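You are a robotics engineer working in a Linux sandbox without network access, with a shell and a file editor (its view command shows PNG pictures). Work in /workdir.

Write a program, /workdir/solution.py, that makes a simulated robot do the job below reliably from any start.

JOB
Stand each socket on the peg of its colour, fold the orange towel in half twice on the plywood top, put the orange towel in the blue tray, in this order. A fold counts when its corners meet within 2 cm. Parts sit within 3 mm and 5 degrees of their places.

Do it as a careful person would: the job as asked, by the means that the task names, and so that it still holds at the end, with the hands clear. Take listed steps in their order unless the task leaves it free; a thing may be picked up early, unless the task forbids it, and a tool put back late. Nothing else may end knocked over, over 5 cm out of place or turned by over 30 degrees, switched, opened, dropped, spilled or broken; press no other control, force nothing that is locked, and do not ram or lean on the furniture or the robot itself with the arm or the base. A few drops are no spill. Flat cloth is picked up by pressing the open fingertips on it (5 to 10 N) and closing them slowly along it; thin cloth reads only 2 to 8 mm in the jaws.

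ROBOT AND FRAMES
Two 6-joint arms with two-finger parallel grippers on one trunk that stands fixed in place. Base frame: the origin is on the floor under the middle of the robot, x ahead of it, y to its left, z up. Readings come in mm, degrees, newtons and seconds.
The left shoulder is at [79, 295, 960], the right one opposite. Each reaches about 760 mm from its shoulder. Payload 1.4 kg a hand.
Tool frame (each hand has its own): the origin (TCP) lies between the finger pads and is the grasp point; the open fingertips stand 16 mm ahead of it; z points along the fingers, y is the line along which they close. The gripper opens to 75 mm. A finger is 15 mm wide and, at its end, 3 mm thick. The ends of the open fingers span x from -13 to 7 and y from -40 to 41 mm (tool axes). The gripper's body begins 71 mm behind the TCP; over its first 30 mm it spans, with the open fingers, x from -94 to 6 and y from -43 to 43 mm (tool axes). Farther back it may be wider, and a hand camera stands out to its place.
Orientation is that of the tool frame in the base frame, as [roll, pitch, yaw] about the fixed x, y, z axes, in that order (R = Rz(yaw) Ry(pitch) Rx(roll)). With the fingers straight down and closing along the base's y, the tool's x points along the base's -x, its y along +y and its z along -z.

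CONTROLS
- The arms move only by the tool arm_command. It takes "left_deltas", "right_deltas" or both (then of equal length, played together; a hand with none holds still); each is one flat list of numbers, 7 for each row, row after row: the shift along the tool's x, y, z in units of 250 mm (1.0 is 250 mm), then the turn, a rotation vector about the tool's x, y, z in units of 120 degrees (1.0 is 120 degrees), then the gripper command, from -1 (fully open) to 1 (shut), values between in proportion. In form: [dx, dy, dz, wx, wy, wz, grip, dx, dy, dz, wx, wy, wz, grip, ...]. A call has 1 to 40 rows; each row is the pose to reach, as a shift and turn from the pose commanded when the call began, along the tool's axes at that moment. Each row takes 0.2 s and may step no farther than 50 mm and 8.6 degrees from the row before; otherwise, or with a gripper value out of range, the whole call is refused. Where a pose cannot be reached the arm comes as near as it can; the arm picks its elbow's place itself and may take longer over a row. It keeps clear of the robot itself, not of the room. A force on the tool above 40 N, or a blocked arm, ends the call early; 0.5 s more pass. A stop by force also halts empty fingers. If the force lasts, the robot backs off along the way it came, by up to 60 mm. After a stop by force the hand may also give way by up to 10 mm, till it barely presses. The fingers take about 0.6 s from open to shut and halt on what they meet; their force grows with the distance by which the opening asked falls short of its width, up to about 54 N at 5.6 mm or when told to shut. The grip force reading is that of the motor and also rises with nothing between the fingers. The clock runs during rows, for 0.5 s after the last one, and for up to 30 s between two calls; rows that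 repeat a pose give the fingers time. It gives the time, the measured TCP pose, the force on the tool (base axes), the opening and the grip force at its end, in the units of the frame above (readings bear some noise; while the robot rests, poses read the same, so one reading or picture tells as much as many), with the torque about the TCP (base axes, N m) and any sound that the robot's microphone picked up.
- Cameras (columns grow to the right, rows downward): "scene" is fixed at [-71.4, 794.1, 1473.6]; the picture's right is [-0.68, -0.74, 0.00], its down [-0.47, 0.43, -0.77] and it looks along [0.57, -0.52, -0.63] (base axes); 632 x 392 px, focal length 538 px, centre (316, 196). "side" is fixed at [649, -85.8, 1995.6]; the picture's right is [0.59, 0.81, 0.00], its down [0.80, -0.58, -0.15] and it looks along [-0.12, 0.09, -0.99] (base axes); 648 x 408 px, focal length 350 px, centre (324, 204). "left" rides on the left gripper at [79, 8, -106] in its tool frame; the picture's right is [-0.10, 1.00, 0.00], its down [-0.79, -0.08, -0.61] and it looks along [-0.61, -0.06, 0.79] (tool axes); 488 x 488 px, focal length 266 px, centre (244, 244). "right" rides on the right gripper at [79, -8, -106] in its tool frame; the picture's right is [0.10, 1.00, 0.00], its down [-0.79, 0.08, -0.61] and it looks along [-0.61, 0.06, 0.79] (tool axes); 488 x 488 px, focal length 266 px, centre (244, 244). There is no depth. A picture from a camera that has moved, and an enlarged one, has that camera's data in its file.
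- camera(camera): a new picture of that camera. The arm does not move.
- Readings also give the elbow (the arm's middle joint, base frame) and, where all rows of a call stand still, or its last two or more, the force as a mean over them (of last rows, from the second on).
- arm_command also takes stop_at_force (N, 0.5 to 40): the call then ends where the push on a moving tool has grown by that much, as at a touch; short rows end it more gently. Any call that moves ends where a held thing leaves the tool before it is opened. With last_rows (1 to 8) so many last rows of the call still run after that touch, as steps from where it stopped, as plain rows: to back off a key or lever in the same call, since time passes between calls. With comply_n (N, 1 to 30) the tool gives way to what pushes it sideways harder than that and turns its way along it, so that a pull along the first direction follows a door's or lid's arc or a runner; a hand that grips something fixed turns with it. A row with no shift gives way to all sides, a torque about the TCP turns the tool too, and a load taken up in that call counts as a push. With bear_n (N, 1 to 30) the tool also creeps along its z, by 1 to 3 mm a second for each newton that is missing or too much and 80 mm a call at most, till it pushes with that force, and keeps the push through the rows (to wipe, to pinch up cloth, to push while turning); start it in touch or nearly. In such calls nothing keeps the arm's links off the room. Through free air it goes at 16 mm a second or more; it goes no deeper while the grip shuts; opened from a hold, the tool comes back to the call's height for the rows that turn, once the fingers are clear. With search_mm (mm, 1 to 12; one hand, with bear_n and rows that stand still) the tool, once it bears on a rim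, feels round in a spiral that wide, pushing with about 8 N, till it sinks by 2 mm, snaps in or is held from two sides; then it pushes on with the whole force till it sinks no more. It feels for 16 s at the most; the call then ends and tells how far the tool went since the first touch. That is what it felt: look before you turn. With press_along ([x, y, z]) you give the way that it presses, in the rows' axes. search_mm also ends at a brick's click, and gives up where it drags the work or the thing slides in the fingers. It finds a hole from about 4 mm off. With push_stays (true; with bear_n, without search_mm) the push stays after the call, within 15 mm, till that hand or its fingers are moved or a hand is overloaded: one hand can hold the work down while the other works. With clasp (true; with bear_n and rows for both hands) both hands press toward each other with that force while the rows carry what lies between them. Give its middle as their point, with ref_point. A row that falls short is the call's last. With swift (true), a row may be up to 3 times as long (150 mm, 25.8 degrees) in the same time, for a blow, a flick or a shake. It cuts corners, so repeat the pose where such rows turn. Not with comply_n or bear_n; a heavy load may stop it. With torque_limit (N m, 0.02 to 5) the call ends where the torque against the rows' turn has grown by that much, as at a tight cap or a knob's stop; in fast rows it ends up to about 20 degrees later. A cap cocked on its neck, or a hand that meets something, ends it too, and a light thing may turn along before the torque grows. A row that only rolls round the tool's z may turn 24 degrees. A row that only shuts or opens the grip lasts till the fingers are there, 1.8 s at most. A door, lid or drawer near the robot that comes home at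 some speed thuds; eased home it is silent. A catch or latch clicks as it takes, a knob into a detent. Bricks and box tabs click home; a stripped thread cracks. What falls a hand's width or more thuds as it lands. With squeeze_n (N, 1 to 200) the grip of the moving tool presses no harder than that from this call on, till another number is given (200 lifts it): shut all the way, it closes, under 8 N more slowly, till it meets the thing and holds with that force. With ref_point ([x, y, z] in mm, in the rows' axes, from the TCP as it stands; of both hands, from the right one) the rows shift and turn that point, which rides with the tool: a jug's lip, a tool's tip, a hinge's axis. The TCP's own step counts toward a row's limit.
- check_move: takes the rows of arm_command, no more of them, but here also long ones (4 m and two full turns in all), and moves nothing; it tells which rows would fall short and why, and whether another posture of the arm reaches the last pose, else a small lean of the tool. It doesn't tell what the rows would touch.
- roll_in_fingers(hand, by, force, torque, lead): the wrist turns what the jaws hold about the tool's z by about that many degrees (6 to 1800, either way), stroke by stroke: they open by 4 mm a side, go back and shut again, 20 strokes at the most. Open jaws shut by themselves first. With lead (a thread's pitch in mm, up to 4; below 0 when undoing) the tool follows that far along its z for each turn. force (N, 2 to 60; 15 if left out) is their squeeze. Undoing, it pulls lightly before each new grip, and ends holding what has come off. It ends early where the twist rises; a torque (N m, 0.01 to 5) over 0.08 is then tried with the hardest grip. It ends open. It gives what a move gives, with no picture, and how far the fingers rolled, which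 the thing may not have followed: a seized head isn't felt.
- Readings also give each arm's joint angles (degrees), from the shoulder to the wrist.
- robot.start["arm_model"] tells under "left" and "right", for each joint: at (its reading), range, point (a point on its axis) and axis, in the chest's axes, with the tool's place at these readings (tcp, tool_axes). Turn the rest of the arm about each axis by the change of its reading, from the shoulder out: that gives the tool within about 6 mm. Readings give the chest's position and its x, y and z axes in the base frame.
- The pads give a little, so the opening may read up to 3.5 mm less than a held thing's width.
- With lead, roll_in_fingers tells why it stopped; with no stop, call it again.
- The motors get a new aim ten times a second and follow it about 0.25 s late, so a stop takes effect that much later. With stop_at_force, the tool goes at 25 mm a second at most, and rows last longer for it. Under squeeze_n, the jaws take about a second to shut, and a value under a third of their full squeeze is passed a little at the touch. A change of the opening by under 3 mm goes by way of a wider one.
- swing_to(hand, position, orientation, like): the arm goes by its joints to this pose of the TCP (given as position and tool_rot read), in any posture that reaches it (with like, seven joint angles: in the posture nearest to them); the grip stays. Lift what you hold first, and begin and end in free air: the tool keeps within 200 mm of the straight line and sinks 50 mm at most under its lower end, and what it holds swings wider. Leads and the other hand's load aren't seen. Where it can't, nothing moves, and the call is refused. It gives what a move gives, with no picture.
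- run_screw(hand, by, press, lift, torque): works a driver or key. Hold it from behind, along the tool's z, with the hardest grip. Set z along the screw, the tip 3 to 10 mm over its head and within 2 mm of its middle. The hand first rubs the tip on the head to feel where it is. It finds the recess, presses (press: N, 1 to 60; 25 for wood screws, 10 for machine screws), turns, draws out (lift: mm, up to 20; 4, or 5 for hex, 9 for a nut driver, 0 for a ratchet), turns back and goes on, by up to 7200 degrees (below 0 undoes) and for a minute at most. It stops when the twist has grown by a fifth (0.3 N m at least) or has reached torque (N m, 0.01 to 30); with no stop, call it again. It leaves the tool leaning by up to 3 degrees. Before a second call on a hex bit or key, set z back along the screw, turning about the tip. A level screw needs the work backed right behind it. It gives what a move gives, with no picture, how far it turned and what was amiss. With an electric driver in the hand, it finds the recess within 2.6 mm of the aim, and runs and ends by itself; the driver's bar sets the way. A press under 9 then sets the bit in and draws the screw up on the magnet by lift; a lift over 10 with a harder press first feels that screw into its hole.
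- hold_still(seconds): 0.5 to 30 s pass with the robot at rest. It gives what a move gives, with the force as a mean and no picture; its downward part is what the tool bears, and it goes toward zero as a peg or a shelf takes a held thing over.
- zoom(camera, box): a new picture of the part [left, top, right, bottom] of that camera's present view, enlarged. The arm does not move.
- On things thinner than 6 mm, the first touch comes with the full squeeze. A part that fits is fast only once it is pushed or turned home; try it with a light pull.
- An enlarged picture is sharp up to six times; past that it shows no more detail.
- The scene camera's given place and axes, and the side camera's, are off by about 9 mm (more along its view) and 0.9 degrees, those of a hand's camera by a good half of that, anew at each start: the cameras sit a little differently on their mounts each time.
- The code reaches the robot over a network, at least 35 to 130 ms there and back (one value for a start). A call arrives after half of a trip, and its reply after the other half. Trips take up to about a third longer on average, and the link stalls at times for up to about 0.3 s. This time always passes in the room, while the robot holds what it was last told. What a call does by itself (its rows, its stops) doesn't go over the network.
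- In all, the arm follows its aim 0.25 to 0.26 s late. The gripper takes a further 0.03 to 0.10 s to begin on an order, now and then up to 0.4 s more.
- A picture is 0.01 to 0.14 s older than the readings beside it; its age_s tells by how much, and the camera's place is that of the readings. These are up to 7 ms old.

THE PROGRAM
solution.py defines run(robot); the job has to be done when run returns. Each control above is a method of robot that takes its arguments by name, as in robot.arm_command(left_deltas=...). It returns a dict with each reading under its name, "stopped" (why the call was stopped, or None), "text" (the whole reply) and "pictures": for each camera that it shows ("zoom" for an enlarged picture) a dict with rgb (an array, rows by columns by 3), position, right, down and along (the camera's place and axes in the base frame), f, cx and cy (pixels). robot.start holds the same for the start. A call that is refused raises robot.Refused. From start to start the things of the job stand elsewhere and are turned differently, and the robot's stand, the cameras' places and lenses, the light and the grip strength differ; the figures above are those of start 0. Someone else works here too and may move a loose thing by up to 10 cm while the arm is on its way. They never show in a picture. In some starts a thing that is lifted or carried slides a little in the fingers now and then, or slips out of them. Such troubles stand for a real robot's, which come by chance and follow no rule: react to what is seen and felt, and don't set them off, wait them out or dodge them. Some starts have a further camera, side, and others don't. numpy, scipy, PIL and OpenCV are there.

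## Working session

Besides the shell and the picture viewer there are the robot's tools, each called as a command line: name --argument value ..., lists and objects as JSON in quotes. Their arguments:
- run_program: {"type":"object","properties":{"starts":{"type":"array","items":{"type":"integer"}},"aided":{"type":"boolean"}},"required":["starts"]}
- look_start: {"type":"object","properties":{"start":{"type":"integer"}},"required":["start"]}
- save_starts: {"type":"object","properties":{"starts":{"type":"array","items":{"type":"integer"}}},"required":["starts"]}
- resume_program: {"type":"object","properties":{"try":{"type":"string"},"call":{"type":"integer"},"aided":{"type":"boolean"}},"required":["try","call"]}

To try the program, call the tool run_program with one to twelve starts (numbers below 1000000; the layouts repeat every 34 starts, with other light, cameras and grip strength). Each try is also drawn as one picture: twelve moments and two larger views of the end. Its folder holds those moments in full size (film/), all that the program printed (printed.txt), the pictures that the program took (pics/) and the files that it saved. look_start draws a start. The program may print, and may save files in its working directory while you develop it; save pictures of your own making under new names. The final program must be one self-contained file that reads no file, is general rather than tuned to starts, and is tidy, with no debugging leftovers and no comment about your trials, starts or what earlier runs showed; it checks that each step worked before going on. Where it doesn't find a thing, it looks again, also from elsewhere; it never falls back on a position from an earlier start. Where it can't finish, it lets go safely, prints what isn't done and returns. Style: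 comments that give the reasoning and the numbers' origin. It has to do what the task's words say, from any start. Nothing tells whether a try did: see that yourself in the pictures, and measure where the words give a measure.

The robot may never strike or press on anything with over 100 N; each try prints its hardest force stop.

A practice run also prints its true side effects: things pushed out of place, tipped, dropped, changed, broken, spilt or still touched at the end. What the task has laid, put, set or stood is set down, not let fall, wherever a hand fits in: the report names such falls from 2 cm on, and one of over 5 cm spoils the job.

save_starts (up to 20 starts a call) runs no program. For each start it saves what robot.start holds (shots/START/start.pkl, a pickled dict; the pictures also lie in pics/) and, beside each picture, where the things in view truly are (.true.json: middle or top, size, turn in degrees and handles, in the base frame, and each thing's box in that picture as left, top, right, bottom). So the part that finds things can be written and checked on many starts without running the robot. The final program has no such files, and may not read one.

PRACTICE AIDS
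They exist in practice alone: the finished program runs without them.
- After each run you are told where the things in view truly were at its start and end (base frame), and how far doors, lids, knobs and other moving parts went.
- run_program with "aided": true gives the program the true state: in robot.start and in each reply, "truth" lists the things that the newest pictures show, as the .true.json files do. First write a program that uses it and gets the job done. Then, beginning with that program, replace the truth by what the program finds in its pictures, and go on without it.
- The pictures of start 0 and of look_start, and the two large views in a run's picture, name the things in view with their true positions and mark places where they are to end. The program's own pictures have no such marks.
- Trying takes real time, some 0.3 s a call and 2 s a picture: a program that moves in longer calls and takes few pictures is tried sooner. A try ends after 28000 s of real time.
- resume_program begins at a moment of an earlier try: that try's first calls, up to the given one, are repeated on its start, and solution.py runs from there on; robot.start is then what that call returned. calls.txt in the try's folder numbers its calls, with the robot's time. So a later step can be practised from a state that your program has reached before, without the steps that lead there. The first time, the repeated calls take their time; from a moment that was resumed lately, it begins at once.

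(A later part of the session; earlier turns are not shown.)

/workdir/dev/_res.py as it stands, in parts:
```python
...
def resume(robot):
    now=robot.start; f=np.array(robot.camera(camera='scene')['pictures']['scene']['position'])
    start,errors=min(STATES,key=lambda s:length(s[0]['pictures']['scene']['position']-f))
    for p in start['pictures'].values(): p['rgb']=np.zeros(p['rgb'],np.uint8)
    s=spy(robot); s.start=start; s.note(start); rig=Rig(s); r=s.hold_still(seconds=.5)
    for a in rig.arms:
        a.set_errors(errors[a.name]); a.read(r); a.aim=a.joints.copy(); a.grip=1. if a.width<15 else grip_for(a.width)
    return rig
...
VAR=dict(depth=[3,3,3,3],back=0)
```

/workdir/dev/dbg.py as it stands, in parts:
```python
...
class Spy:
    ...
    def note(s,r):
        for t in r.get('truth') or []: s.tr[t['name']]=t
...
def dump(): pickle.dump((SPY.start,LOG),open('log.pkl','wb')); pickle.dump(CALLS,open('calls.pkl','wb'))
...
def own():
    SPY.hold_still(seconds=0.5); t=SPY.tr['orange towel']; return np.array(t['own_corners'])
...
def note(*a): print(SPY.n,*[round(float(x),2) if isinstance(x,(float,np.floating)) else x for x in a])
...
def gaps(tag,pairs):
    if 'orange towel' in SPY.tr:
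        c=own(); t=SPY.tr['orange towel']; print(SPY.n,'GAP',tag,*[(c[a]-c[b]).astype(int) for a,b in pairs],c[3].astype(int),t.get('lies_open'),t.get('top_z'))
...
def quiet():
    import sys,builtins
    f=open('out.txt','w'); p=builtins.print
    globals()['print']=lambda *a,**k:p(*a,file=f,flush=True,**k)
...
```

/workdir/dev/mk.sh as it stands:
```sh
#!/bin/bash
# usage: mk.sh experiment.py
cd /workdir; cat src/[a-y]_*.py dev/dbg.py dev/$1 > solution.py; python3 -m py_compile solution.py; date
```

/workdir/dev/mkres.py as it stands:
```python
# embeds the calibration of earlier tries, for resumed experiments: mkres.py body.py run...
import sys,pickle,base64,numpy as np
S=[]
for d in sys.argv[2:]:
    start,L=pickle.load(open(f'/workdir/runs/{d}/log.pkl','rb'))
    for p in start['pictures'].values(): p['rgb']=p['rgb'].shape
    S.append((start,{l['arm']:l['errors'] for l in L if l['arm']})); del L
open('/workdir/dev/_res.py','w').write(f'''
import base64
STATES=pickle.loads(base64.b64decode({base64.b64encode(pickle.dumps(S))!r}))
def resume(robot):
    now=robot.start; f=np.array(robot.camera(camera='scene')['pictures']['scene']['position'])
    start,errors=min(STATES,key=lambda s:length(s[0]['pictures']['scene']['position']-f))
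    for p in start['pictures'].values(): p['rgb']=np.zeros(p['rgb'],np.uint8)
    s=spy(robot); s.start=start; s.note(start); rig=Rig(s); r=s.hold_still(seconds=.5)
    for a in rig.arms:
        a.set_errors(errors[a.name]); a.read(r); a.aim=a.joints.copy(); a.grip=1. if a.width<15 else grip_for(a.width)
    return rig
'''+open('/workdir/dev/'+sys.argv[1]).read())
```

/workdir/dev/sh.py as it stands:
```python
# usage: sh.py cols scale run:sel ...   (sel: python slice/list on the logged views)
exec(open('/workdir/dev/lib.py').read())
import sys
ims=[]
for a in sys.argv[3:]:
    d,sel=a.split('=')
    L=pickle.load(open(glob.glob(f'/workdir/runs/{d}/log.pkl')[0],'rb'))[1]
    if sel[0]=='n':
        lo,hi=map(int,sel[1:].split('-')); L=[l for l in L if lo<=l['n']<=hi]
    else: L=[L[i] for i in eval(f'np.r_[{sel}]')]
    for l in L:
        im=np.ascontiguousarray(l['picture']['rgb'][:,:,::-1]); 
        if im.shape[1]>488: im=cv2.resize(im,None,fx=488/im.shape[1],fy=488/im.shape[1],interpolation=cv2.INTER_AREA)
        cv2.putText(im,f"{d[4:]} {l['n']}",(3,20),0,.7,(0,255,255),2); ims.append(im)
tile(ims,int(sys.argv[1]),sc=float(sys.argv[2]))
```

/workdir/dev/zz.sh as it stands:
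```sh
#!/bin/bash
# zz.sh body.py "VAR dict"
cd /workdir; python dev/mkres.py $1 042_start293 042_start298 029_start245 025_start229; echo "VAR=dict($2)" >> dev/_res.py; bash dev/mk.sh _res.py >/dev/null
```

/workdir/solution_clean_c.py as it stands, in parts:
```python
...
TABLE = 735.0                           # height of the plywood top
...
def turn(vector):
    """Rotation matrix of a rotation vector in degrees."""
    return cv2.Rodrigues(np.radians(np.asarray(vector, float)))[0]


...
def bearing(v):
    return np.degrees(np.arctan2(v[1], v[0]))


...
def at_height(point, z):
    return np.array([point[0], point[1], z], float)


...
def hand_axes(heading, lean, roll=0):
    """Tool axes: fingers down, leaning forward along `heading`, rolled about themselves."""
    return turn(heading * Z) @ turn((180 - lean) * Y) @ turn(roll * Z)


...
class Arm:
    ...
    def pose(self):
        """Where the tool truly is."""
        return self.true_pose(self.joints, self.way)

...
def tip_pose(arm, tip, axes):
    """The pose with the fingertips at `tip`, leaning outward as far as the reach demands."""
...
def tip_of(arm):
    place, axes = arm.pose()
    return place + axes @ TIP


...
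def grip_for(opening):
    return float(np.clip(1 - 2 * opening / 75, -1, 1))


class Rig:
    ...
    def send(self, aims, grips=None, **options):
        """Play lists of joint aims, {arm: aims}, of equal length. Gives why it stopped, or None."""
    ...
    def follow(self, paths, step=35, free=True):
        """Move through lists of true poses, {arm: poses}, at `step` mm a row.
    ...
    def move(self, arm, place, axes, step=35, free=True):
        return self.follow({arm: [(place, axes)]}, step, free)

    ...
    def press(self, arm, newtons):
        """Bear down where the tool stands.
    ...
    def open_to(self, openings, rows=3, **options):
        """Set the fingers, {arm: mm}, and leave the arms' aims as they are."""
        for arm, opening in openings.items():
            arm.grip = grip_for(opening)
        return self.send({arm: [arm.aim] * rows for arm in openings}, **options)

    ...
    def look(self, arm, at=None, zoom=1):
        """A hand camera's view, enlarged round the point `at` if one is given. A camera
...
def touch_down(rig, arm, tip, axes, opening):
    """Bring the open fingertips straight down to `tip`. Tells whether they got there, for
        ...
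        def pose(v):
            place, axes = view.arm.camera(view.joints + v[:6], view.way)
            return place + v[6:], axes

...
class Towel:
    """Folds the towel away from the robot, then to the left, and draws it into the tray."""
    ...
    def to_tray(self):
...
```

resume_program --try "042_start298" --call 223 --aided true

```text
start 298: the program ran to its end; ended at 407 s after 38 calls; force stops 0; side effects: none; picture: runs/050_start298/film.png
truly, at the start (base frame, mm): orange banded socket middle [466.0, 400.0, 754.0], turned 17.0 degrees; purple banded socket middle [465.0, 340.0, 754.0], turned -66.0 degrees; yellow banded socket middle [484.0, 136.0, 754.0], turned 27.0 degrees; green banded socket middle [464.0, 262.0, 754.0], turned -100.0 degrees; blue banded socket middle [395.0, 346.0, 754.0], turned -134.0 degrees; red banded socket middle [369.0, 239.0, 754.0], turned -68.0 degrees; white banded socket middle [419.0, 163.0, 754.0], turned 169.0 degrees; orange towel middle [530.0, -85.0, 736.0], its own corners [[350.0, 79.0, 736.0], [395.0, -288.0, 736.0], [710.0, -250.0, 736.0], [664.0, 117.0, 736.0]], 99% lying open; plywood top top [580.0, -70.0, 735.0], turned -90.0 degrees; blue tray top [597.0, -482.0, 739.0], turned -100.0 degrees
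truly, at the end (base frame, mm): orange banded socket middle [554.0, 379.0, 766.0], turned 11.0 degrees; purple banded socket middle [553.0, 344.0, 766.0], turned -66.0 degrees; yellow banded socket middle [554.0, 309.0, 766.0], turned 49.0 degrees; green banded socket middle [555.0, 272.0, 766.0], turned -97.0 degrees; blue banded socket middle [554.0, 234.0, 766.0], turned -151.0 degrees; red banded socket middle [554.0, 194.0, 766.0], turned -66.0 degrees; white banded socket middle [554.0, 152.0, 766.0], turned 170.0 degrees; orange towel middle [593.0, -476.0, 743.0], its own corners [[691.0, -401.0, 742.0], [689.0, -421.0, 742.0], [689.0, -424.0, 745.0], [690.0, -402.0, 740.0]], 27% lying open; plywood top top [580.0, -70.0, 735.0], turned -90.0 degrees; blue tray top [597.0, -482.0, 739.0], turned -100.0 degrees; blue tray middle [597.0, -482.0, 750.0], turned -100.0 degrees; socket set leaflet middle [693.0, 339.0, 868.0], turned -91.0 degrees; lid middle [605.0, -890.0, 814.0], turned -85.0 degrees
```

resume_program --try "029_start245" --call 231 --aided true

```text
start 245: the program ran to its end; ended at 419 s after 42 calls; force stops 0; side effects: none; picture: runs/051_start245/film.png
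truly, at the start (base frame, mm): orange banded socket middle [367.0, 231.0, 754.0], turned -172.0 degrees; purple banded socket middle [397.0, 293.0, 754.0], turned -173.0 degrees; yellow banded socket middle [439.0, 382.0, 754.0], turned 86.0 degrees; green banded socket middle [494.0, 340.0, 754.0], turned -60.0 degrees; blue banded socket middle [416.0, 119.0, 754.0], turned -133.0 degrees; red banded socket middle [466.0, 200.0, 754.0], turned -31.0 degrees; white banded socket middle [499.0, 432.0, 754.0], turned 178.0 degrees; orange towel middle [530.0, -135.0, 736.0], its own corners [[350.0, 29.0, 736.0], [395.0, -338.0, 736.0], [710.0, -300.0, 736.0], [664.0, 68.0, 736.0]], 99% lying open; plywood top top [580.0, -120.0, 735.0], turned -90.0 degrees; blue tray top [545.0, -523.0, 739.0], turned -106.0 degrees
truly, at the end (base frame, mm): orange banded socket middle [554.0, 329.0, 766.0], turned -156.0 degrees; purple banded socket middle [553.0, 295.0, 766.0], turned -173.0 degrees; yellow banded socket middle [554.0, 259.0, 766.0], turned 68.0 degrees; green banded socket middle [554.0, 223.0, 766.0], turned -74.0 degrees; blue banded socket middle [554.0, 185.0, 766.0], turned -118.0 degrees; red banded socket middle [554.0, 145.0, 766.0], turned -33.0 degrees; white banded socket middle [554.0, 102.0, 766.0], turned 138.0 degrees; orange towel middle [546.0, -528.0, 744.0], its own corners [[645.0, -459.0, 743.0], [648.0, -482.0, 741.0], [648.0, -485.0, 744.0], [646.0, -460.0, 740.0]], 27% lying open; plywood top top [580.0, -120.0, 735.0], turned -90.0 degrees; blue tray top [545.0, -523.0, 739.0], turned -106.0 degrees; blue tray middle [545.0, -523.0, 750.0], turned -106.0 degrees; socket set leaflet middle [691.0, 292.0, 868.0], turned -91.0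 degrees; lid middle [605.0, -940.0, 814.0], turned -85.0 degrees
```

resume_program --try "025_start229" --call 250 --aided true

```text
start 229: the program ran to its end; ended at 465 s after 56 calls; force stops 0; side effects: none; picture: runs/052_start229/film.png
truly, at the start (base frame, mm): orange banded socket middle [402.0, 518.0, 754.0], turned 111.0 degrees; purple banded socket middle [375.0, 378.0, 754.0], turned 75.0 degrees; yellow banded socket middle [303.0, 423.0, 754.0], turned 161.0 degrees; green banded socket middle [298.0, 259.0, 754.0], turned -71.0 degrees; blue banded socket middle [247.0, 471.0, 754.0], turned 93.0 degrees; red banded socket middle [350.0, 286.0, 754.0], turned -24.0 degrees; white banded socket middle [356.0, 444.0, 754.0], turned 65.0 degrees; orange towel middle [430.0, 15.0, 736.0], its own corners [[250.0, 179.0, 736.0], [295.0, -188.0, 736.0], [610.0, -150.0, 736.0], [564.0, 217.0, 736.0]], 99% lying open; plywood top top [480.0, 30.0, 735.0], turned -90.0 degrees; blue tray top [503.0, -333.0, 739.0], turned -96.0 degrees; socket set leaflet middle [634.0, 435.0, 868.0], turned -90.0 degrees
truly, at the end (base frame, mm): orange banded socket middle [453.0, 479.0, 766.0], turned 100.0 degrees; purple banded socket middle [454.0, 445.0, 766.0], turned 82.0 degrees; yellow banded socket middle [453.0, 409.0, 766.0], turned 151.0 degrees; green banded socket middle [454.0, 373.0, 766.0], turned -51.0 degrees; blue banded socket middle [453.0, 334.0, 766.0], turned 38.0 degrees; red banded socket middle [454.0, 295.0, 766.0], turned -20.0 degrees; white banded socket middle [454.0, 252.0, 766.0], turned 7.0 degrees; orange towel middle [489.0, -332.0, 743.0], its own corners [[574.0, -247.0, 742.0],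 [580.0, -265.0, 742.0], [579.0, -265.0, 744.0], [577.0, -249.0, 740.0]], 26% lying open; plywood top top [480.0, 30.0, 735.0], turned -90.0 degrees; blue tray top [503.0, -333.0, 739.0], turned -96.0 degrees; blue tray middle [503.0, -333.0, 750.0], turned -96.0 degrees; socket set leaflet middle [634.0, 435.0, 868.0], turned -90.0 degrees
```

resume_program --try "042_start293" --call 234 --aided true

```text
start 293: the program ran to its end; ended at 419 s after 42 calls; force stops 0; side effects: none; picture: runs/053_start293/film.png
truly, at the start (base frame, mm): orange banded socket middle [457.0, 336.0, 754.0], turned -82.0 degrees; purple banded socket middle [360.0, 496.0, 754.0], turned 116.0 degrees; yellow banded socket middle [373.0, 261.0, 754.0], turned -10.0 degrees; green banded socket middle [429.0, 522.0, 754.0], turned 172.0 degrees; blue banded socket middle [376.0, 372.0, 754.0], turned 98.0 degrees; red banded socket middle [371.0, 314.0, 754.0], turned 92.0 degrees; white banded socket middle [534.0, 548.0, 754.0], turned 127.0 degrees; orange towel middle [530.0, 15.0, 736.0], its own corners [[350.0, 179.0, 736.0], [395.0, -188.0, 736.0], [710.0, -150.0, 736.0], [664.0, 217.0, 736.0]], 99% lying open; plywood top top [580.0, 30.0, 735.0], turned -90.0 degrees; blue tray top [579.0, -394.0, 739.0], turned -95.0 degrees; socket set leaflet middle [724.0, 439.0, 868.0], turned -92.0 degrees
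truly, at the end (base frame, mm): orange banded socket middle [554.0, 479.0, 766.0], turned -66.0 degrees; purple banded socket middle [554.0, 445.0, 766.0], turned 98.0 degrees; yellow banded socket middle [555.0, 409.0, 766.0], turned 10.0 degrees; green banded socket middle [554.0, 372.0, 766.0], turned 150.0 degrees; blue banded socket middle [554.0, 335.0, 766.0], turned 89.0 degrees; red banded socket middle [554.0, 295.0, 766.0], turned 92.0 degrees; white banded socket middle [555.0, 252.0, 766.0], turned 94.0 degrees; orange towel middle [575.0, -389.0, 743.0], its own corners [[658.0, -306.0, 741.0], [661.0, -308.0, 742.0], [661.0, -312.0, 746.0], [662.0, -310.0, 740.0]], 26% lying open; plywood top top [580.0, 30.0, 735.0], turned -90.0 degrees; blue tray top [579.0, -394.0, 739.0], turned -95.0 degrees; blue tray middle [579.0, -394.0, 750.0], turned -95.0 degrees; lid middle [605.0, -790.0, 814.0], turned -85.0 degrees
```

```bash
cd /workdir && for r in 050 051 052 053; do echo == $r; cat runs/$r*/out.txt; done; python dev/sh.py 6 .55 "050*=n15-40" "051*=n15-40" "052*=n15-52"
```

```text
== 050
{'depth': [3, 3, 3, 3], 'back': 0}
8 tray [ -5.1  -2.3 -15. ] [260.8 268.4   0. ] -0.2
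10 towel [186. 168. 184. 162.]
11 GAP end [1 0 2] [ 2 -1  3] [ 5 -9  5] [503  92 736] 0.27 756.0
11 inside [391.4 208.  235.8 416.2]
11 room 80.56
15   at [-0.6  1.  -0.1]
21 SC 3 [ 1.  -0.5  3.7] [ 1.4 32.9  0.2] [-1.9 -1.5  3.7] drop -7.39 W 3.1
22 GAP pinched [0 0 2] [ 3 -4  2] [  6 -12   5] [503 106 736] 0.26 761.0
25 GAP rim [0 0 2] [ -1 -18   3] [  1 -23   8] [ 699 -305  736] 0.23 827.0
26   w 3.0
32 tray [ -5.3  -2.3 -15. ] [262.4 266.9   0. ] -0.12
34 towel [188. 166. 189. 152.]
35 GAP end [1 1 2] [ -1 -19   2] [ -1 -22   5] [ 690 -402  740] 0.27 761.0
35 inside [-21.7 -45.5 -40.4 -37.4]
37 towel [188. 172. 188. 154.]
== 051
{'depth': [3, 3, 3, 3], 'back': 0}
12 tray [ -7.3  -5.9 -15. ] [262.4 267.8   0. ] -0.59
14 towel [188. 166. 180. 162.]
15 GAP end [-2 -2  2] [-1 -1  3] [ 0 -6  6] [501  46 736] 0.26 758.0
15 inside [357.9 178.3 227.6 398.4]
15 room 57.11
19   at [0.9 0.8 1.6]
25 SC 3 [ 1.  -0.9  2.8] [ 3.9 31.1  0.6] [ 2.6 -3.2 -0.1] drop -2.78 W 3.0
26 GAP pinched [-2 -2  2] [-1 -1  3] [ 0 -6  6] [501  47 736] 0.24 769.0
29 GAP rim [-2  0  2] [  2 -20   8] [  3 -20  16] [ 662 -367  736] 0.22 831.0
30   w 3.0
36 tray [ -7.1  -6.3 -15. ] [262.5 267.9   0. ] -0.77
38 towel [189. 172. 192. 152.]
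39 GAP end [-1  1  3] [  2 -22   1] [  2 -25   4] [ 646 -460  740] 0.27 769.0
39 inside [-35.1 -44.3 -32.6 -41.4]
41 towel [189. 177. 192. 155.]
== 052
{'depth': [3, 3, 3, 3], 'back': 0}
12 tray [ -9.9  16.4 -15. ] [257.7 266.7   0. ] 0.81
14 towel [186. 164. 186. 162.]
15 GAP end [-5  2  1] [ 0 -2  2] [ 0 -5  5] [450 196 736] 0.26 754.0
15 inside [376.3 191.2 206.1 390.9]
15 room 47.44
19   at [-0.1  0.4 -1.2]
25 SC 3 [1.6 0.1 3.4] [ 5.  33.1  0.8] [-1.  -3.4  3.2] drop -2.92 W 2.4
29 towel [190. 164. 182. 164.]
29 room 59.81
33   at [ 0.3  0.3 -0.9]
39 SC 3 [0.3 0.9 4. ] [ 2.8 34.4  0.5] [-0.8 -5.1  5.1] drop -3.28 W 3.2
40 GAP pinched [-4  2  1] [ 0 -2  2] [ 0 -5  5] [448 210 736] 0.24 768.0
43 GAP rim [-3  5  4] [ 4 -6 21] [ 3 -6 26] [ 584 -176  736] 0.2 818.0
44   w 3.0
50 tray [ -9.6  15.9 -15. ] [258.9 267.1   0. ] 0.29
52 towel [190. 164. 188. 152.]
53 GAP end [-3  2  2] [  3 -16   2] [  2 -16   4] [ 577 -249  740] 0.26 763.0
53 inside [-32.4 -38.4 -37.4 -41.4]
55 towel [190. 164. 189. 154.]
== 053
{'depth': [3, 3, 3, 3], 'back': 0}
12 tray [-13.2  16.  -15. ] [259.7 267.6   0. ] -0.19
14 towel [192. 164. 182. 160.]
15 GAP end [-6  4  1] [-4  4  3] [-2 -1  5] [504 196 736] 0.25 760.0
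15 inside [443.3 251.9 270.7 451.8]
15 room 109.98
19   at [ 0.3  0.2 -1.2]
25 SC 3 [-1.1 -0.2  3.8] [ 3.3 32.5  0.3] [-1.2 -3.9  4. ] drop -4.93 W 9.9
26 GAP pinched [-6  3  1] [-4  4  3] [-2 -2  5] [502 208 736] 0.25 766.0
29 GAP rim [-5  5  1] [-3  3  2] [-1 -2  3] [ 663 -218  736] 0.22 809.0
30   w 10.2
36 tray [-12.8  16.3 -15. ] [262.2 267.8   0. ] -0.19
38 towel [188. 157. 179. 154.]
39 GAP end [-4  4  1] [-1  2  2] [-1 -2  6] [ 662 -310  740] 0.26 756.0
39 inside [-34.4 -46.  -44.2 -44.5]
41 towel [188. 159. 181. 156.]
```

View /workdir/view/a.png

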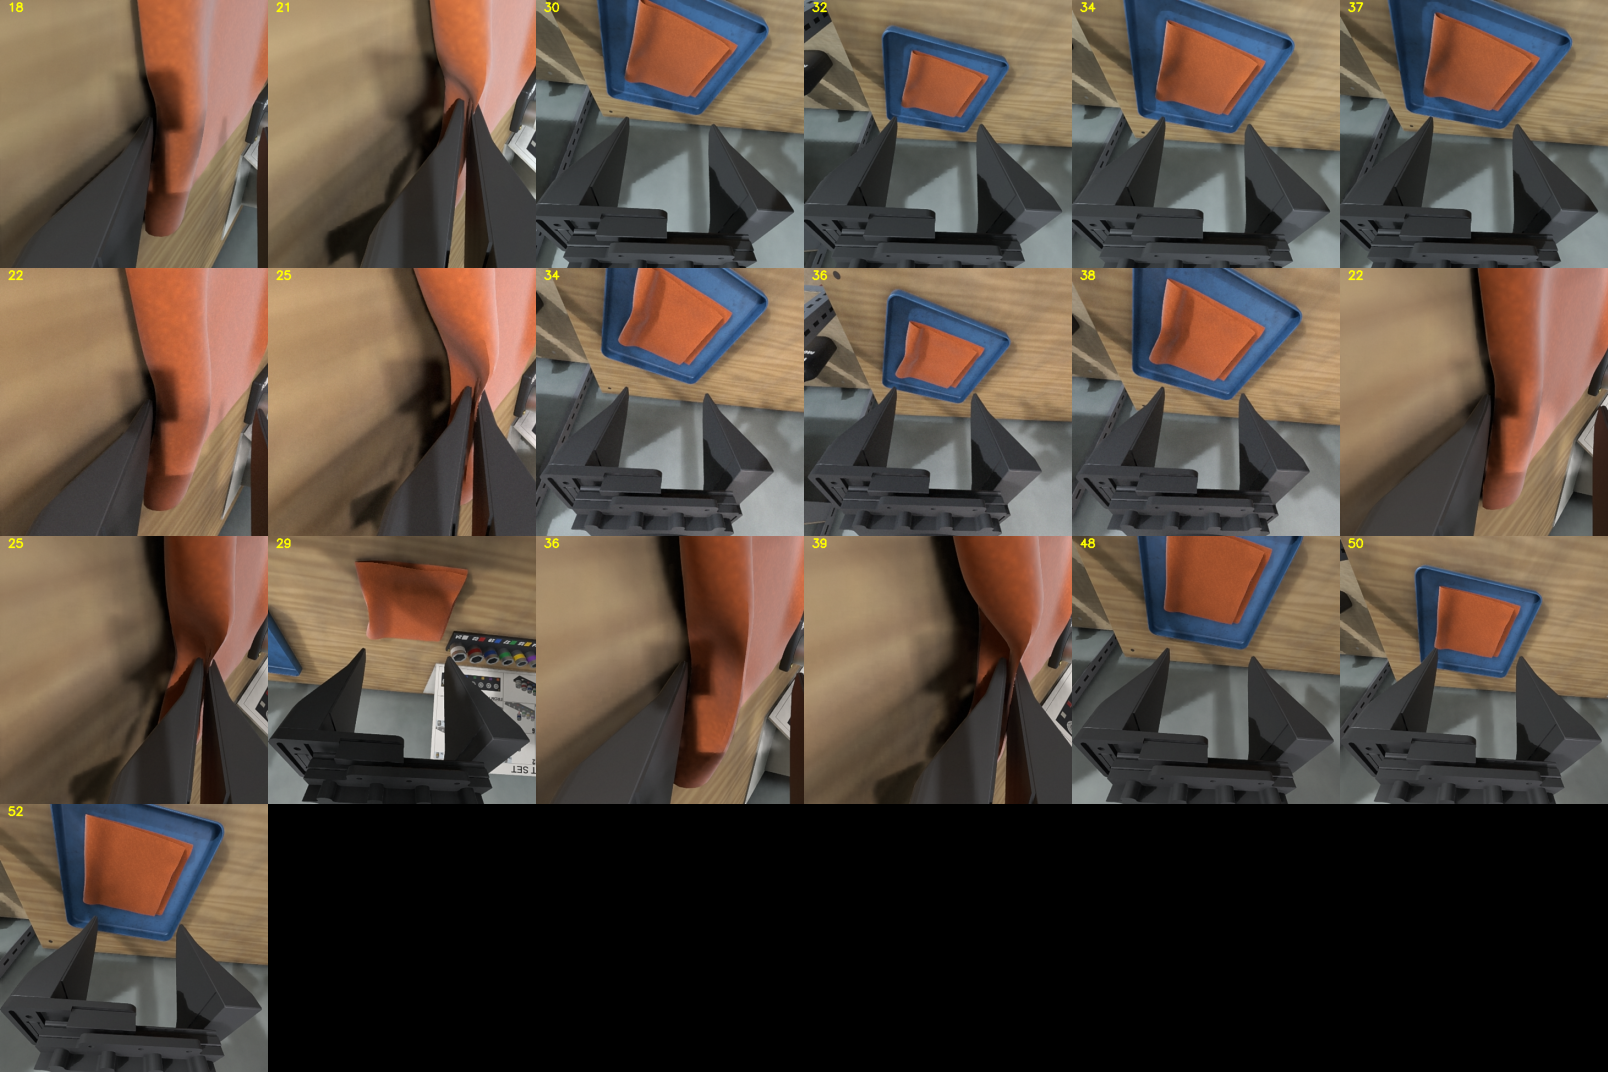

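```bash
cd /workdir && ls runs | awk -F_ '{print $1}' | uniq -c | tr '\n' ' '; ls runs/042_start299 runs/028_start237; cat dev/summ.py | head -40; for d in runs/01[7-9]* runs/02[0-9]*; do if grep -q "GAP fold2" $d/out.txt 2>/dev/null && grep -q scoop1 $d/out.txt; then echo "$(basename $d) | $(grep -h 'GAP fold2' $d/out.txt | cut -d' ' -f4- | sed 's/\[[0-9]\{3\}.*\] //') | W $(grep -A1 scoop1 $d/out.txt | grep pinch | awk '{printf "%s ",$4}') | $(grep -h 'GAP end' $d/out.txt | tail -1| cut -d' ' -f4-| sed 's/\[ [0-9]\{3\}.*\] //')"; fi; done
```

```text
      1 003       1 004       6 005       1 006       3 007       6 008       8 009       5 010       3 011      12 012      12 013      12 014      12 015      12 016      12 017      12 018       1 019       1 020      12 021      12 022      12 023      12 024      12 025       4 026       4 027      12 028      12 029       1 030       1 031       1 032       1 033       1 034       1 035       1 036       1 037       1 038       1 039       1 040      12 041      11 042       1 043       1 044       1 046       1 047       1 048       1 049       1 050       1 051       1 052       1 053 runs/028_start237:
calls.txt
film
film.png
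pics
printed.txt
solution.py

runs/042_start299:
calls.txt
film
film.png
pics
printed.txt
solution.py
import pickle,json,glob,os,numpy as np
for i in range(34):
    if not os.path.exists(f'shots/{i}'): continue
    s=pickle.load(open(f'shots/{i}/start.pkl','rb'))
    th={}
    for f in glob.glob(f'shots/{i}/pics/*.true.json'):
        for t in json.load(open(f))['things']: th[t['name']]=t
    print('==',i,list(s['pictures']),'chest',s['chest position'],'L',s['left_position'],'R',s['right_position'],'scene',s['pictures']['scene']['position'],s['pictures']['scene']['f'],s['pictures']['scene']['rgb'].shape,s['pictures']['left']['f'])
    for n,t in th.items():
        if 'socket' in n and 'leaflet' not in n: print('   ',n[:6],t['centre'],t['size'],t['tilt'],end=';')
    print()
    for n,t in th.items():
        if 'banded' not in n: print('   ',n,{k:v for k,v in t.items() if k not in('name','box','own_corners')})
017_start110 | [ 3 -1  1] [-7  9  3] [-1 -7 14] 0.26 761.0 | W 3.1  | [ 2 -6  2] [0 1 3] [ -2 -19   8] 0.26 764.0
017_start111 | [1 2 2] [3 3 3] [2 0 5] 0.27 750.0 | W 4.3  | [-1  3  2] [0 5 3] [-1  3  5] 0.26 757.0
017_start112 | [ 2 -2  2] [ 13 -13   3] [  6 -22  10] 0.28 756.0 | W 2.7  | [1 1 2] [ 14 -11   0] [  8 -15   8] 0.26 771.0
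017_start113 | [ 2 -1  2] [ 1 -3  3] [ 1 -7  5] 0.26 751.0 | W 3.2  | [2 2 2] [ 6 -6  3] [ 6 -9  5] 0.26 763.0
017_start114 | [ 2 -2  1] [-11   9   2] [-3 -8 10] 0.26 758.0 | W 9.1  | [2 2 2] [ 0 16  4] [-4  3 11] 0.26 764.0
017_start115 | [ 2 -1  1] [ 7 -6  2] [  7 -12   6] 0.27 753.0 | W 2.2 2.8  | [2 1 3] [  7 -14   3] [  6 -16   5] 0.26 770.0
017_start116 | [1 3 2] [-1 -4  3] [-1 -7  6] 0.26 754.0 | W 3.0  | [1 2 2] [ 1 -5  3] [-1 -5  5] 0.25 768.0
017_start117 | [ 2 -1  1] [ 1 -5  3] [ 1 -8  5] 0.26 750.0 | W 2.5 4.9  | [1 1 3] [  1 -17   2] [ -1 -18   4] 0.27 760.0
017_start118 | [1 1 2] [-3  0  3] [-3 -5 10] 0.26 754.0 | W 2.2 3.3  | [0 2 2] [ 0 -3  3] [-1 -5  6] 0.26 761.0
017_start119 | [ 2 -1  1] [0 1 2] [ 0 -4  5] 0.26 755.0 | W 3.9  | [2 2 2] [2 3 3] [-1  2  5] 0.26 757.0
017_start121 | [ 1 -1  2] [ 3 -4  2] [ 3 -8  5] 0.27 751.0 | W 3.0  | [1 2 2] [  6 -13   3] [  5 -15   5] 0.27 761.0
017_start132 | [ 1 -2  1] [-1 -1  3] [-1 -7  8] 0.26 753.0 | W  | [0 1 3] [  7 -17   2] [  6 -20   5] 0.27 761.0
018_start136 | [ 2 -2  1] [ 2 -5  3] [ 2 -9  5] 0.26 754.0 | W 2.3 3.4  | [1 1 3] [  3 -17   2] [  2 -19   4] 0.26 761.0
018_start137 | [1 1 2] [-4  9  2] [-2  2  8] 0.26 754.0 | W 3.9  | [1 2 2] [-1  7  2] [-2  5  6] 0.26 757.0
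018_start139 | [0 0 2] [-2  5  2] [-1  0  6] 0.26 754.0 | W 4.0  | [1 2 2] [1 7 2] [-1  6  5] 0.26 757.0
018_start140 | [2 0 2] [6 6 3] [6 0 5] 0.27 752.0 | W 3.6  | [1 2 1] [8 4 3] [6 1 5] 0.27 757.0
018_start141 | [2 0 1] [-1  4  2] [-2 -1  5] 0.27 754.0 | W 3.8  | [0 3 2] [-2  5  2] [-3  3  4] 0.26 757.0
018_start143 | [ 3 -3  2] [-83 -55   3] [  13 -143    1] 0.28 768.0 | W 2.3 2.3  | [0 3 2] [-74 -60   3] [ 56 -76   0] 0.27 780.0
018_start144 | [2 0 2] [0 3 2] [ 1 -2  6] 0.26 753.0 | W 6.6  | [2 2 2] [2 4 3] [0 3 5] 0.26 761.0
018_start145 | [1 1 2] [3 4 3] [ 4 -2  5] 0.27 749.0 | W 4.0  | [0 3 1] [1 7 3] [0 4 5] 0.27 758.0
018_start147 | [ 2 -1  2] [9 2 2] [11  2 11] 0.27 756.0 | W 11.5  | [2 1 2] [ 8 -2  2] [ 8 -5  5] 0.27 758.0
021_start148 | [-2  0  2] [-6 14  0] [-3  8  6] 0.26 756.0 | W 3.6  | [0 2 1] [2 9 2] [2 6 6] 0.26 758.0
021_start149 | [-3  0  2] [-1  4  3] [ 2 -3  5] 0.26 759.0 | W 6.0  | [-1  2  1] [2 3 3] [2 0 6] 0.26 755.0
021_start150 | [ 1 -2  1] [-2  2  2] [-1 -1  6] 0.26 752.0 | W 6.0  | [0 2 2] [-2  4  2] [-3  2  6] 0.26 757.0
021_start151 | [ 2 -7  2] [-26 -25  40] [ -1 -17  32] 0.25 777.0 | W 3.5  | [  4 -10   2] [-13  24   0] [8 6 8] 0.27 760.0
021_start152 | [ 2 -2  1] [4 3 2] [ 7 -5  5] 0.27 752.0 | W 4.0  | [2 2 2] [5 6 3] [5 3 5] 0.27 758.0
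021_start153 | [-6  2  2] [-8  6  2] [-5  0  5] 0.26 763.0 | W 5.9  | [-4  6  2] [-4  9  2] [-5  6  6] 0.26 756.0
021_start154 | [-3  1  1] [-2  7  3] [-1  3  5] 0.26 759.0 | W 4.1  | [-2  1  1] [-2  7  2] [-2  5  4] 0.26 757.0
021_start155 | [ 1 -1  2] [-6  2  3] [-1 -6 13] 0.25 758.0 | W 5.9  | [0 1 2] [-5  3  2] [-4 -1 12] 0.26 758.0
021_start156 | [-3  1  1] [-7  9  2] [-3  4  5] 0.26 753.0 | W 4.1  | [-2  1  1] [-6  8  2] [-6  5  5] 0.27 757.0
021_start157 | [-2 -1  2] [-4  6  2] [-2  2  5] 0.26 751.0 | W 4.1  | [0 2 1] [0 7 2] [-1  6  6] 0.26 757.0
021_start158 | [ 0 -1  1] [-13  13   1] [-17  -7   6] 0.25 765.0 | W 3.1  | [0 1 2] [-11  12   3] [-14  -6   6] 0.26 759.0
021_start159 | [-1 -2  2] [-4  4  2] [-3 -2  8] 0.25 752.0 | W 6.2  | [-1  2  1] [-3  5  2] [-4  4  7] 0.26 757.0
022_start160 | [-4  4  1] [-1  4  2] [-3  3  6] 0.26 756.0 | W 3.7  | [-4  3  1] [-1  6  2] [-4  5  4] 0.26 758.0
022_start161 | [-1  0  2] [0 1 3] [ 0 -2  5] 0.26 751.0 | W 3.7  | [-1  2  1] [1 3 3] [-1  2  5] 0.26 756.0
022_start162 | [-3  2  1] [-3  7  2] [-1  3  5] 0.26 751.0 | W 4.0  | [-1  3  1] [1 7 3] [0 6 5] 0.26 756.0
022_start163 | [-4  3  1] [-5  7  2] [-4  2  5] 0.26 760.0 | W 5.5  | [-3  3  1] [-4  5  3] [-6  4  5] 0.26 757.0
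022_start164 | [-3  2  1] [1 7 2] [3 1 5] 0.26 755.0 | W 6.3  | [-2  2  1] [2 4 2] [2 2 6] 0.26 756.0
022_start166 | [-4  3  2] [-9  8  2] [-11   6   8] 0.27 755.0 | W 6.4  | [-3  4  2] [-8  8  3] [-11   6   7] 0.26 758.0
022_start167 | [0 1 2] [ 6 -2  2] [ 6 -6  5] 0.26 752.0 | W 6.3  | [0 3 2] [5 2 3] [4 0 5] 0.26 756.0
022_start168 | [-4  3  1] [-2 10  2] [-4  8  7] 0.26 755.0 | W 5.9  | [-4  2  1] [-2  6  2] [-4  6  6] 0.26 757.0
022_start169 | [-5  2  1] [ 2 13  0] [4 7 4] 0.27 760.0 | W 3.4  | [-5  1  1] [4 5 2] [3 4 4] 0.26 761.0
022_start185 | [-1 -1  2] [-2  2  2] [-3  0  6] 0.26 755.0 | W 6.0  | [-1  2  1] [-2  5  3] [-3  3  5] 0.26 756.0
```

```bash
cd /workdir && python dev/sh.py 4 .8 "053*=n20-26" "050*=n15-22"
```

```text
(no output)
```

View /workdir/view/a.png

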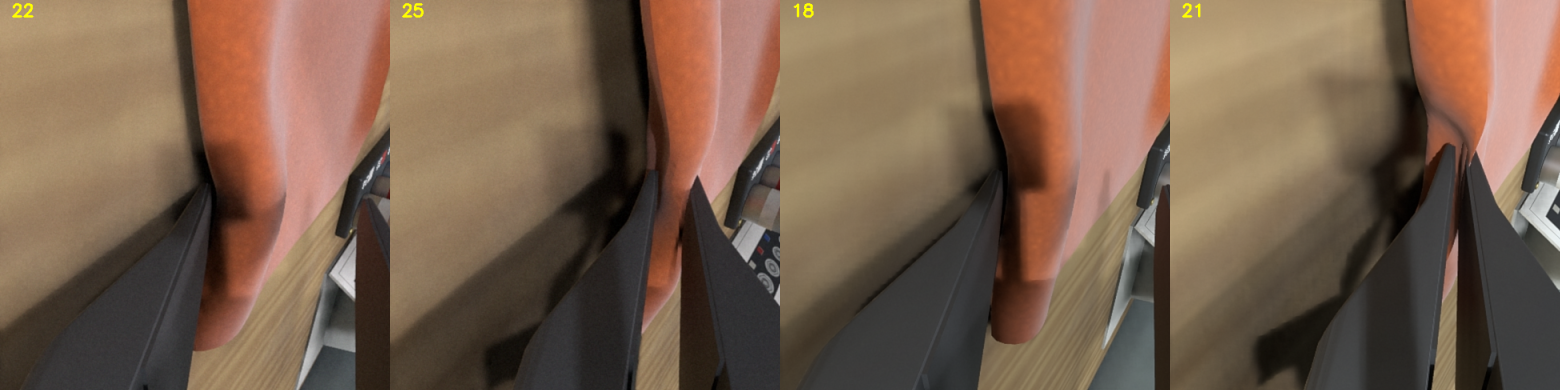

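```bash
cd /workdir && cat > dev/z3.py <<'E'
P4=((0,3),(1,3),(2,3))
def scoop(rig, arm, edge, inward, tilt):
    along = np.cross(inward, Z)
    axes, opening = turn(tilt * along) @ hand_axes(bearing(along), 0), 50
    tip = at_height(edge - 12 * inward, TABLE) + (opening / 2 + 2) * axes[:, 1]
    arm.grip = grip_for(opening)
    rig.move(arm, *tip_pose(arm, tip + 70 * Z, axes))
    if not touch_down(rig, arm, tip, axes, opening):
        return 0
    rig.press(arm, 2)
    place, axes = arm.pose(); f0=arm.force
    rig.follow({arm: [(place - 2*Z + reach * inward, axes) for reach in (0, 36)]}, 5, False)
    p1,f1=arm.pose()[0],arm.force; rig.look(arm,edge+10*inward,2); gaps('slid',P4)
    openings = np.linspace(opening, 0, 9)[[*range(1, 9), 8, 8]]
    rig.send({arm: [arm.aim] * len(openings)}, grips=[grip_for(mm) for mm in openings])
    rig.open_to({arm: 0}, 2); w=arm.width; rig.look(arm,edge+10*inward,2); gaps('shut',P4)
    note('SC',f0,p1-place,f1,'drop',(arm.pose()[0]-p1)[2],'W',w,'tip',tip_of(arm)-at_height(edge,TABLE))
    if w<3.5 and VAR['push']:
        p,A=arm.pose(); rig.move(arm,p+VAR['push']*inward+VAR['up']*Z,A,5); rig.look(arm,edge+10*inward,2); gaps('pushed',P4); return 0
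    return w
def run(robot):
    rig=resume(robot); arm=rig.right; quiet(); print(VAR)
    try:
        c=own(); t=Towel(rig,at_height(SPY.tr['orange towel']['centre'],TABLE)); t.whole=np.array([368,316,368,316])
        t.to_tray()
    finally: dump()
E
bash dev/zz.sh z3.py "push=15,up=0"
```

```text
(no output)
```

resume_program --try "042_start298" --call 223 --aided true

```text
start 298: the program ran to its end; ended at 481 s after 71 calls; force stops 0; side effects: none; picture: runs/054_start298/film.png
truly, at the start (base frame, mm): orange banded socket middle [466.0, 400.0, 754.0], turned 17.0 degrees; purple banded socket middle [465.0, 340.0, 754.0], turned -66.0 degrees; yellow banded socket middle [484.0, 136.0, 754.0], turned 27.0 degrees; green banded socket middle [464.0, 262.0, 754.0], turned -100.0 degrees; blue banded socket middle [395.0, 346.0, 754.0], turned -134.0 degrees; red banded socket middle [369.0, 239.0, 754.0], turned -68.0 degrees; white banded socket middle [419.0, 163.0, 754.0], turned 169.0 degrees; orange towel middle [530.0, -85.0, 736.0], its own corners [[350.0, 79.0, 736.0], [395.0, -288.0, 736.0], [710.0, -250.0, 736.0], [664.0, 117.0, 736.0]], 99% lying open; plywood top top [580.0, -70.0, 735.0], turned -90.0 degrees; blue tray top [597.0, -482.0, 739.0], turned -100.0 degrees
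truly, at the end (base frame, mm): orange banded socket middle [554.0, 379.0, 766.0], turned 11.0 degrees; purple banded socket middle [553.0, 344.0, 766.0], turned -66.0 degrees; yellow banded socket middle [554.0, 309.0, 766.0], turned 49.0 degrees; green banded socket middle [555.0, 272.0, 766.0], turned -97.0 degrees; blue banded socket middle [554.0, 234.0, 766.0], turned -151.0 degrees; red banded socket middle [554.0, 194.0, 766.0], turned -66.0 degrees; white banded socket middle [554.0, 152.0, 766.0], turned 170.0 degrees; orange towel middle [575.0, -454.0, 745.0], its own corners [[655.0, -368.0, 742.0], [656.0, -367.0, 743.0], [668.0, -394.0, 743.0], [655.0, -371.0, 740.0]], 25% lying open; plywood top top [580.0, -70.0, 735.0], turned -90.0 degrees; blue tray top [597.0, -482.0, 739.0], turned -100.0 degrees; blue tray middle [597.0, -482.0, 750.0], turned -100.0 degrees; socket set leaflet middle [693.0, 339.0, 868.0], turned -91.0 degrees
```

resume_program --try "029_start245" --call 231 --aided true

```text
start 245: the program ran to its end; ended at 480 s after 77 calls; force stops 0; side effects: none; picture: runs/055_start245/film.png
truly, at the start (base frame, mm): orange banded socket middle [367.0, 231.0, 754.0], turned -172.0 degrees; purple banded socket middle [397.0, 293.0, 754.0], turned -173.0 degrees; yellow banded socket middle [439.0, 382.0, 754.0], turned 86.0 degrees; green banded socket middle [494.0, 340.0, 754.0], turned -60.0 degrees; blue banded socket middle [416.0, 119.0, 754.0], turned -133.0 degrees; red banded socket middle [466.0, 200.0, 754.0], turned -31.0 degrees; white banded socket middle [499.0, 432.0, 754.0], turned 178.0 degrees; orange towel middle [530.0, -135.0, 736.0], its own corners [[350.0, 29.0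, 736.0], [395.0, -338.0, 736.0], [710.0, -300.0, 736.0], [664.0, 68.0, 736.0]], 99% lying open; plywood top top [580.0, -120.0, 735.0], turned -90.0 degrees; blue tray top [545.0, -523.0, 739.0], turned -106.0 degrees
truly, at the end (base frame, mm): orange banded socket middle [554.0, 329.0, 766.0], turned -156.0 degrees; purple banded socket middle [553.0, 295.0, 766.0], turned -173.0 degrees; yellow banded socket middle [554.0, 259.0, 766.0], turned 68.0 degrees; green banded socket middle [554.0, 223.0, 766.0], turned -74.0 degrees; blue banded socket middle [554.0, 185.0, 766.0], turned -118.0 degrees; red banded socket middle [554.0, 145.0, 766.0], turned -33.0 degrees; white banded socket middle [554.0, 102.0, 766.0], turned 138.0 degrees; orange towel middle [531.0, -500.0, 745.0], its own corners [[601.0, -408.0, 741.0], [603.0, -408.0, 743.0], [627.0, -435.0, 740.0], [603.0, -409.0, 740.0]], 26% lying open; plywood top top [580.0, -120.0, 735.0], turned -90.0 degrees; blue tray top [545.0, -523.0, 739.0], turned -106.0 degrees; blue tray middle [545.0, -523.0, 750.0], turned -106.0 degrees; socket set leaflet middle [691.0, 292.0, 868.0], turned -91.0 degrees
```

resume_program --try "025_start229" --call 250 --aided true

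```text
start 229: the program ran to its end; ended at 505 s after 76 calls; force stops 0; side effects: none; picture: runs/056_start229/film.png
truly, at the start (base frame, mm): orange banded socket middle [402.0, 518.0, 754.0], turned 111.0 degrees; purple banded socket middle [375.0, 378.0, 754.0], turned 75.0 degrees; yellow banded socket middle [303.0, 423.0, 754.0], turned 161.0 degrees; green banded socket middle [298.0, 259.0, 754.0], turned -71.0 degrees; blue banded socket middle [247.0, 471.0, 754.0], turned 93.0 degrees; red banded socket middle [350.0, 286.0, 754.0], turned -24.0 degrees; white banded socket middle [356.0, 444.0, 754.0], turned 65.0 degrees; orange towel middle [430.0, 15.0, 736.0], its own corners [[250.0, 179.0, 736.0], [295.0, -188.0, 736.0], [610.0, -150.0, 736.0], [564.0, 217.0, 736.0]], 99% lying open; plywood top top [480.0, 30.0, 735.0], turned -90.0 degrees; blue tray top [503.0, -333.0, 739.0], turned -96.0 degrees; socket set leaflet middle [634.0, 435.0, 868.0], turned -90.0 degrees
truly, at the end (base frame, mm): orange banded socket middle [453.0, 479.0, 766.0], turned 100.0 degrees; purple banded socket middle [454.0, 445.0, 766.0], turned 82.0 degrees; yellow banded socket middle [453.0, 409.0, 766.0], turned 151.0 degrees; green banded socket middle [454.0, 373.0, 766.0], turned -51.0 degrees; blue banded socket middle [453.0, 334.0, 766.0], turned 38.0 degrees; red banded socket middle [454.0, 295.0, 766.0], turned -20.0 degrees; white banded socket middle [454.0, 252.0, 766.0], turned 7.0 degrees; orange towel middle [494.0, -314.0, 746.0], its own corners [[580.0, -237.0, 741.0], [584.0, -241.0, 742.0], [601.0, -295.0, 740.0], [582.0, -245.0, 740.0]], 25% lying open; plywood top top [480.0, 30.0, 735.0], turned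 -90.0 degrees; blue tray top [503.0, -333.0, 739.0], turned -96.0 degrees; blue tray middle [503.0, -333.0, 750.0], turned -96.0 degrees; socket set leaflet middle [634.0, 435.0, 868.0], turned -90.0 degrees
```

```bash
cd /workdir && for r in 054 055 056; do echo == $r; grep -hE "SC|GAP|  w " runs/$r*/out.txt; done; python dev/sh.py 8 .42 "054*=n15-48" "055*=n19-52" "056*=n19-52"
```

```text
== 054
11 GAP end [1 0 2] [ 2 -1  3] [ 5 -9  5] [503  92 736] 0.27 756.0
19 GAP slid [ 1 -1  2] [ 2 -2  3] [ 5 -9  5] [502 107 736] 0.26 755.0
23 GAP shut [ 0 -1  2] [ 1 -2  3] [ 5 -9  5] [503 109 736] 0.26 764.0
23 SC [1.2 0.2 3.7] [ 1.3 34.3 -0. ] [ 0.8 -1.9  3.9] drop -4.08 W 2.4 tip [-3.  40.1 20.2]
26 GAP pushed [ 0 -1  2] [ 1 -2  3] [ 4 -9  5] [504 112 736] 0.25 766.0
38 GAP slid [0 0 2] [ 2 -1  3] [ 5 -8  5] [503 114 736] 0.25 768.0
42 GAP shut [ 0 -1  2] [ 2 -2  3] [ 5 -9  5] [503 115 736] 0.24 770.0
42 SC [2.1 0.4 3.8] [ 2.9 36.6  1.4] [ 1.5 -1.3  0.1] drop -2.0 W 2.6 tip [ 1.7 37.1 23.6]
45 GAP pushed [ 0 -1  2] [ 2 -2  3] [ 5 -9  5] [503 116 736] 0.23 777.0
55 GAP pinched [0 1 2] [1 0 3] [  6 -13   6] [504 111 736] 0.23 763.0
58 GAP rim [0 1 2] [1 1 3] [ 12 -27   3] [ 666 -274  736] 0.22 820.0
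59   w 2.8
68 GAP end [0 3 2] [1 4 3] [ 13 -23   3] [ 655 -371  740] 0.25 777.0
== 055
15 GAP end [-2 -2  2] [-1 -1  3] [ 0 -6  6] [501  46 736] 0.26 758.0
23 GAP slid [-2 -2  2] [-1 -2  3] [ 0 -7  6] [501  48 736] 0.25 761.0
27 GAP shut [-2 -2  2] [-1 -2  3] [ 1 -7  6] [501  48 736] 0.24 768.0
27 SC [ 2.5 -0.1  3.7] [ 0.1 32.7  0.6] [ 2.8 -2.8 -0.2] drop -2.06 W 3.0 tip [-5.1 37.8 24.5]
30 GAP pushed [-2 -2  2] [-1 -1  3] [ 1 -7  6] [501  48 736] 0.22 776.0
42 GAP slid [-2 -2  2] [-1 -1  3] [ 1 -7  6] [501  48 736] 0.25 766.0
46 GAP shut [-2 -2  2] [-1 -1  3] [ 1 -7  6] [501  48 736] 0.24 771.0
46 SC [2.2 0.2 2.6] [-1.3 35.6  0.8] [ 3.  -1.3 -1.5] drop -0.98 W 3.0 tip [-2.4 37.7 25.3]
49 GAP pushed [-2 -2  2] [-1 -1  3] [ 1 -7  7] [500  57 736] 0.23 772.0
61 GAP pinched [-1 -2  2] [ 0 -1  3] [ 14 -21   5] [489  54 736] 0.24 774.0
64 GAP rim [-1 -1  2] [0 0 3] [ 19 -29   0] [ 613 -308  736] 0.22 809.0
65   w 2.1
74 GAP end [-2  1  1] [0 1 3] [ 24 -26   0] [ 603 -409  740] 0.26 769.0
== 056
15 GAP end [-5  2  1] [ 0 -2  2] [ 0 -5  5] [450 196 736] 0.26 754.0
24 GAP slid [-5  2  1] [ 0 -2  2] [ 0 -5  5] [449 209 736] 0.26 754.0
28 GAP shut [-5  2  1] [ 0 -2  2] [ 0 -5  5] [449 210 736] 0.25 766.0
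28 SC [1.2 0.7 2.5] [ 0.9 35.2  0.6] [-1.  -1.3  1.8] drop -2.32 W 2.2 tip [-0.8 36.  21.3]
31 GAP pushed [-5  2  1] [ 0 -2  2] [ 0 -5  5] [449 210 736] 0.23 774.0
43 GAP slid [-5  2  1] [ 0 -2  2] [ 0 -5  5] [449 211 736] 0.25 768.0
47 GAP shut [-5  2  1] [ 0 -2  2] [-1 -5  5] [449 213 736] 0.24 769.0
47 SC [ 0.  -0.2  3.4] [-1.3 37.2  0.8] [-2.8 -3.   2.6] drop -2.06 W 2.7 tip [-1.8 39.3 22. ]
50 GAP pushed [-5  2  1] [ 0 -2  2] [-1 -5  5] [449 214 736] 0.23 776.0
60 GAP pinched [-5  5  1] [0 1 2] [  8 -17   5] [453 200 736] 0.24 768.0
63 GAP rim [-4  6  0] [0 2 1] [ 18 -39  20] [ 587 -155  736] 0.22 826.0
64   w 2.7
73 GAP end [-2  8  1] [2 4 2] [ 19 -50   0] [ 582 -245  740] 0.25 786.0
```

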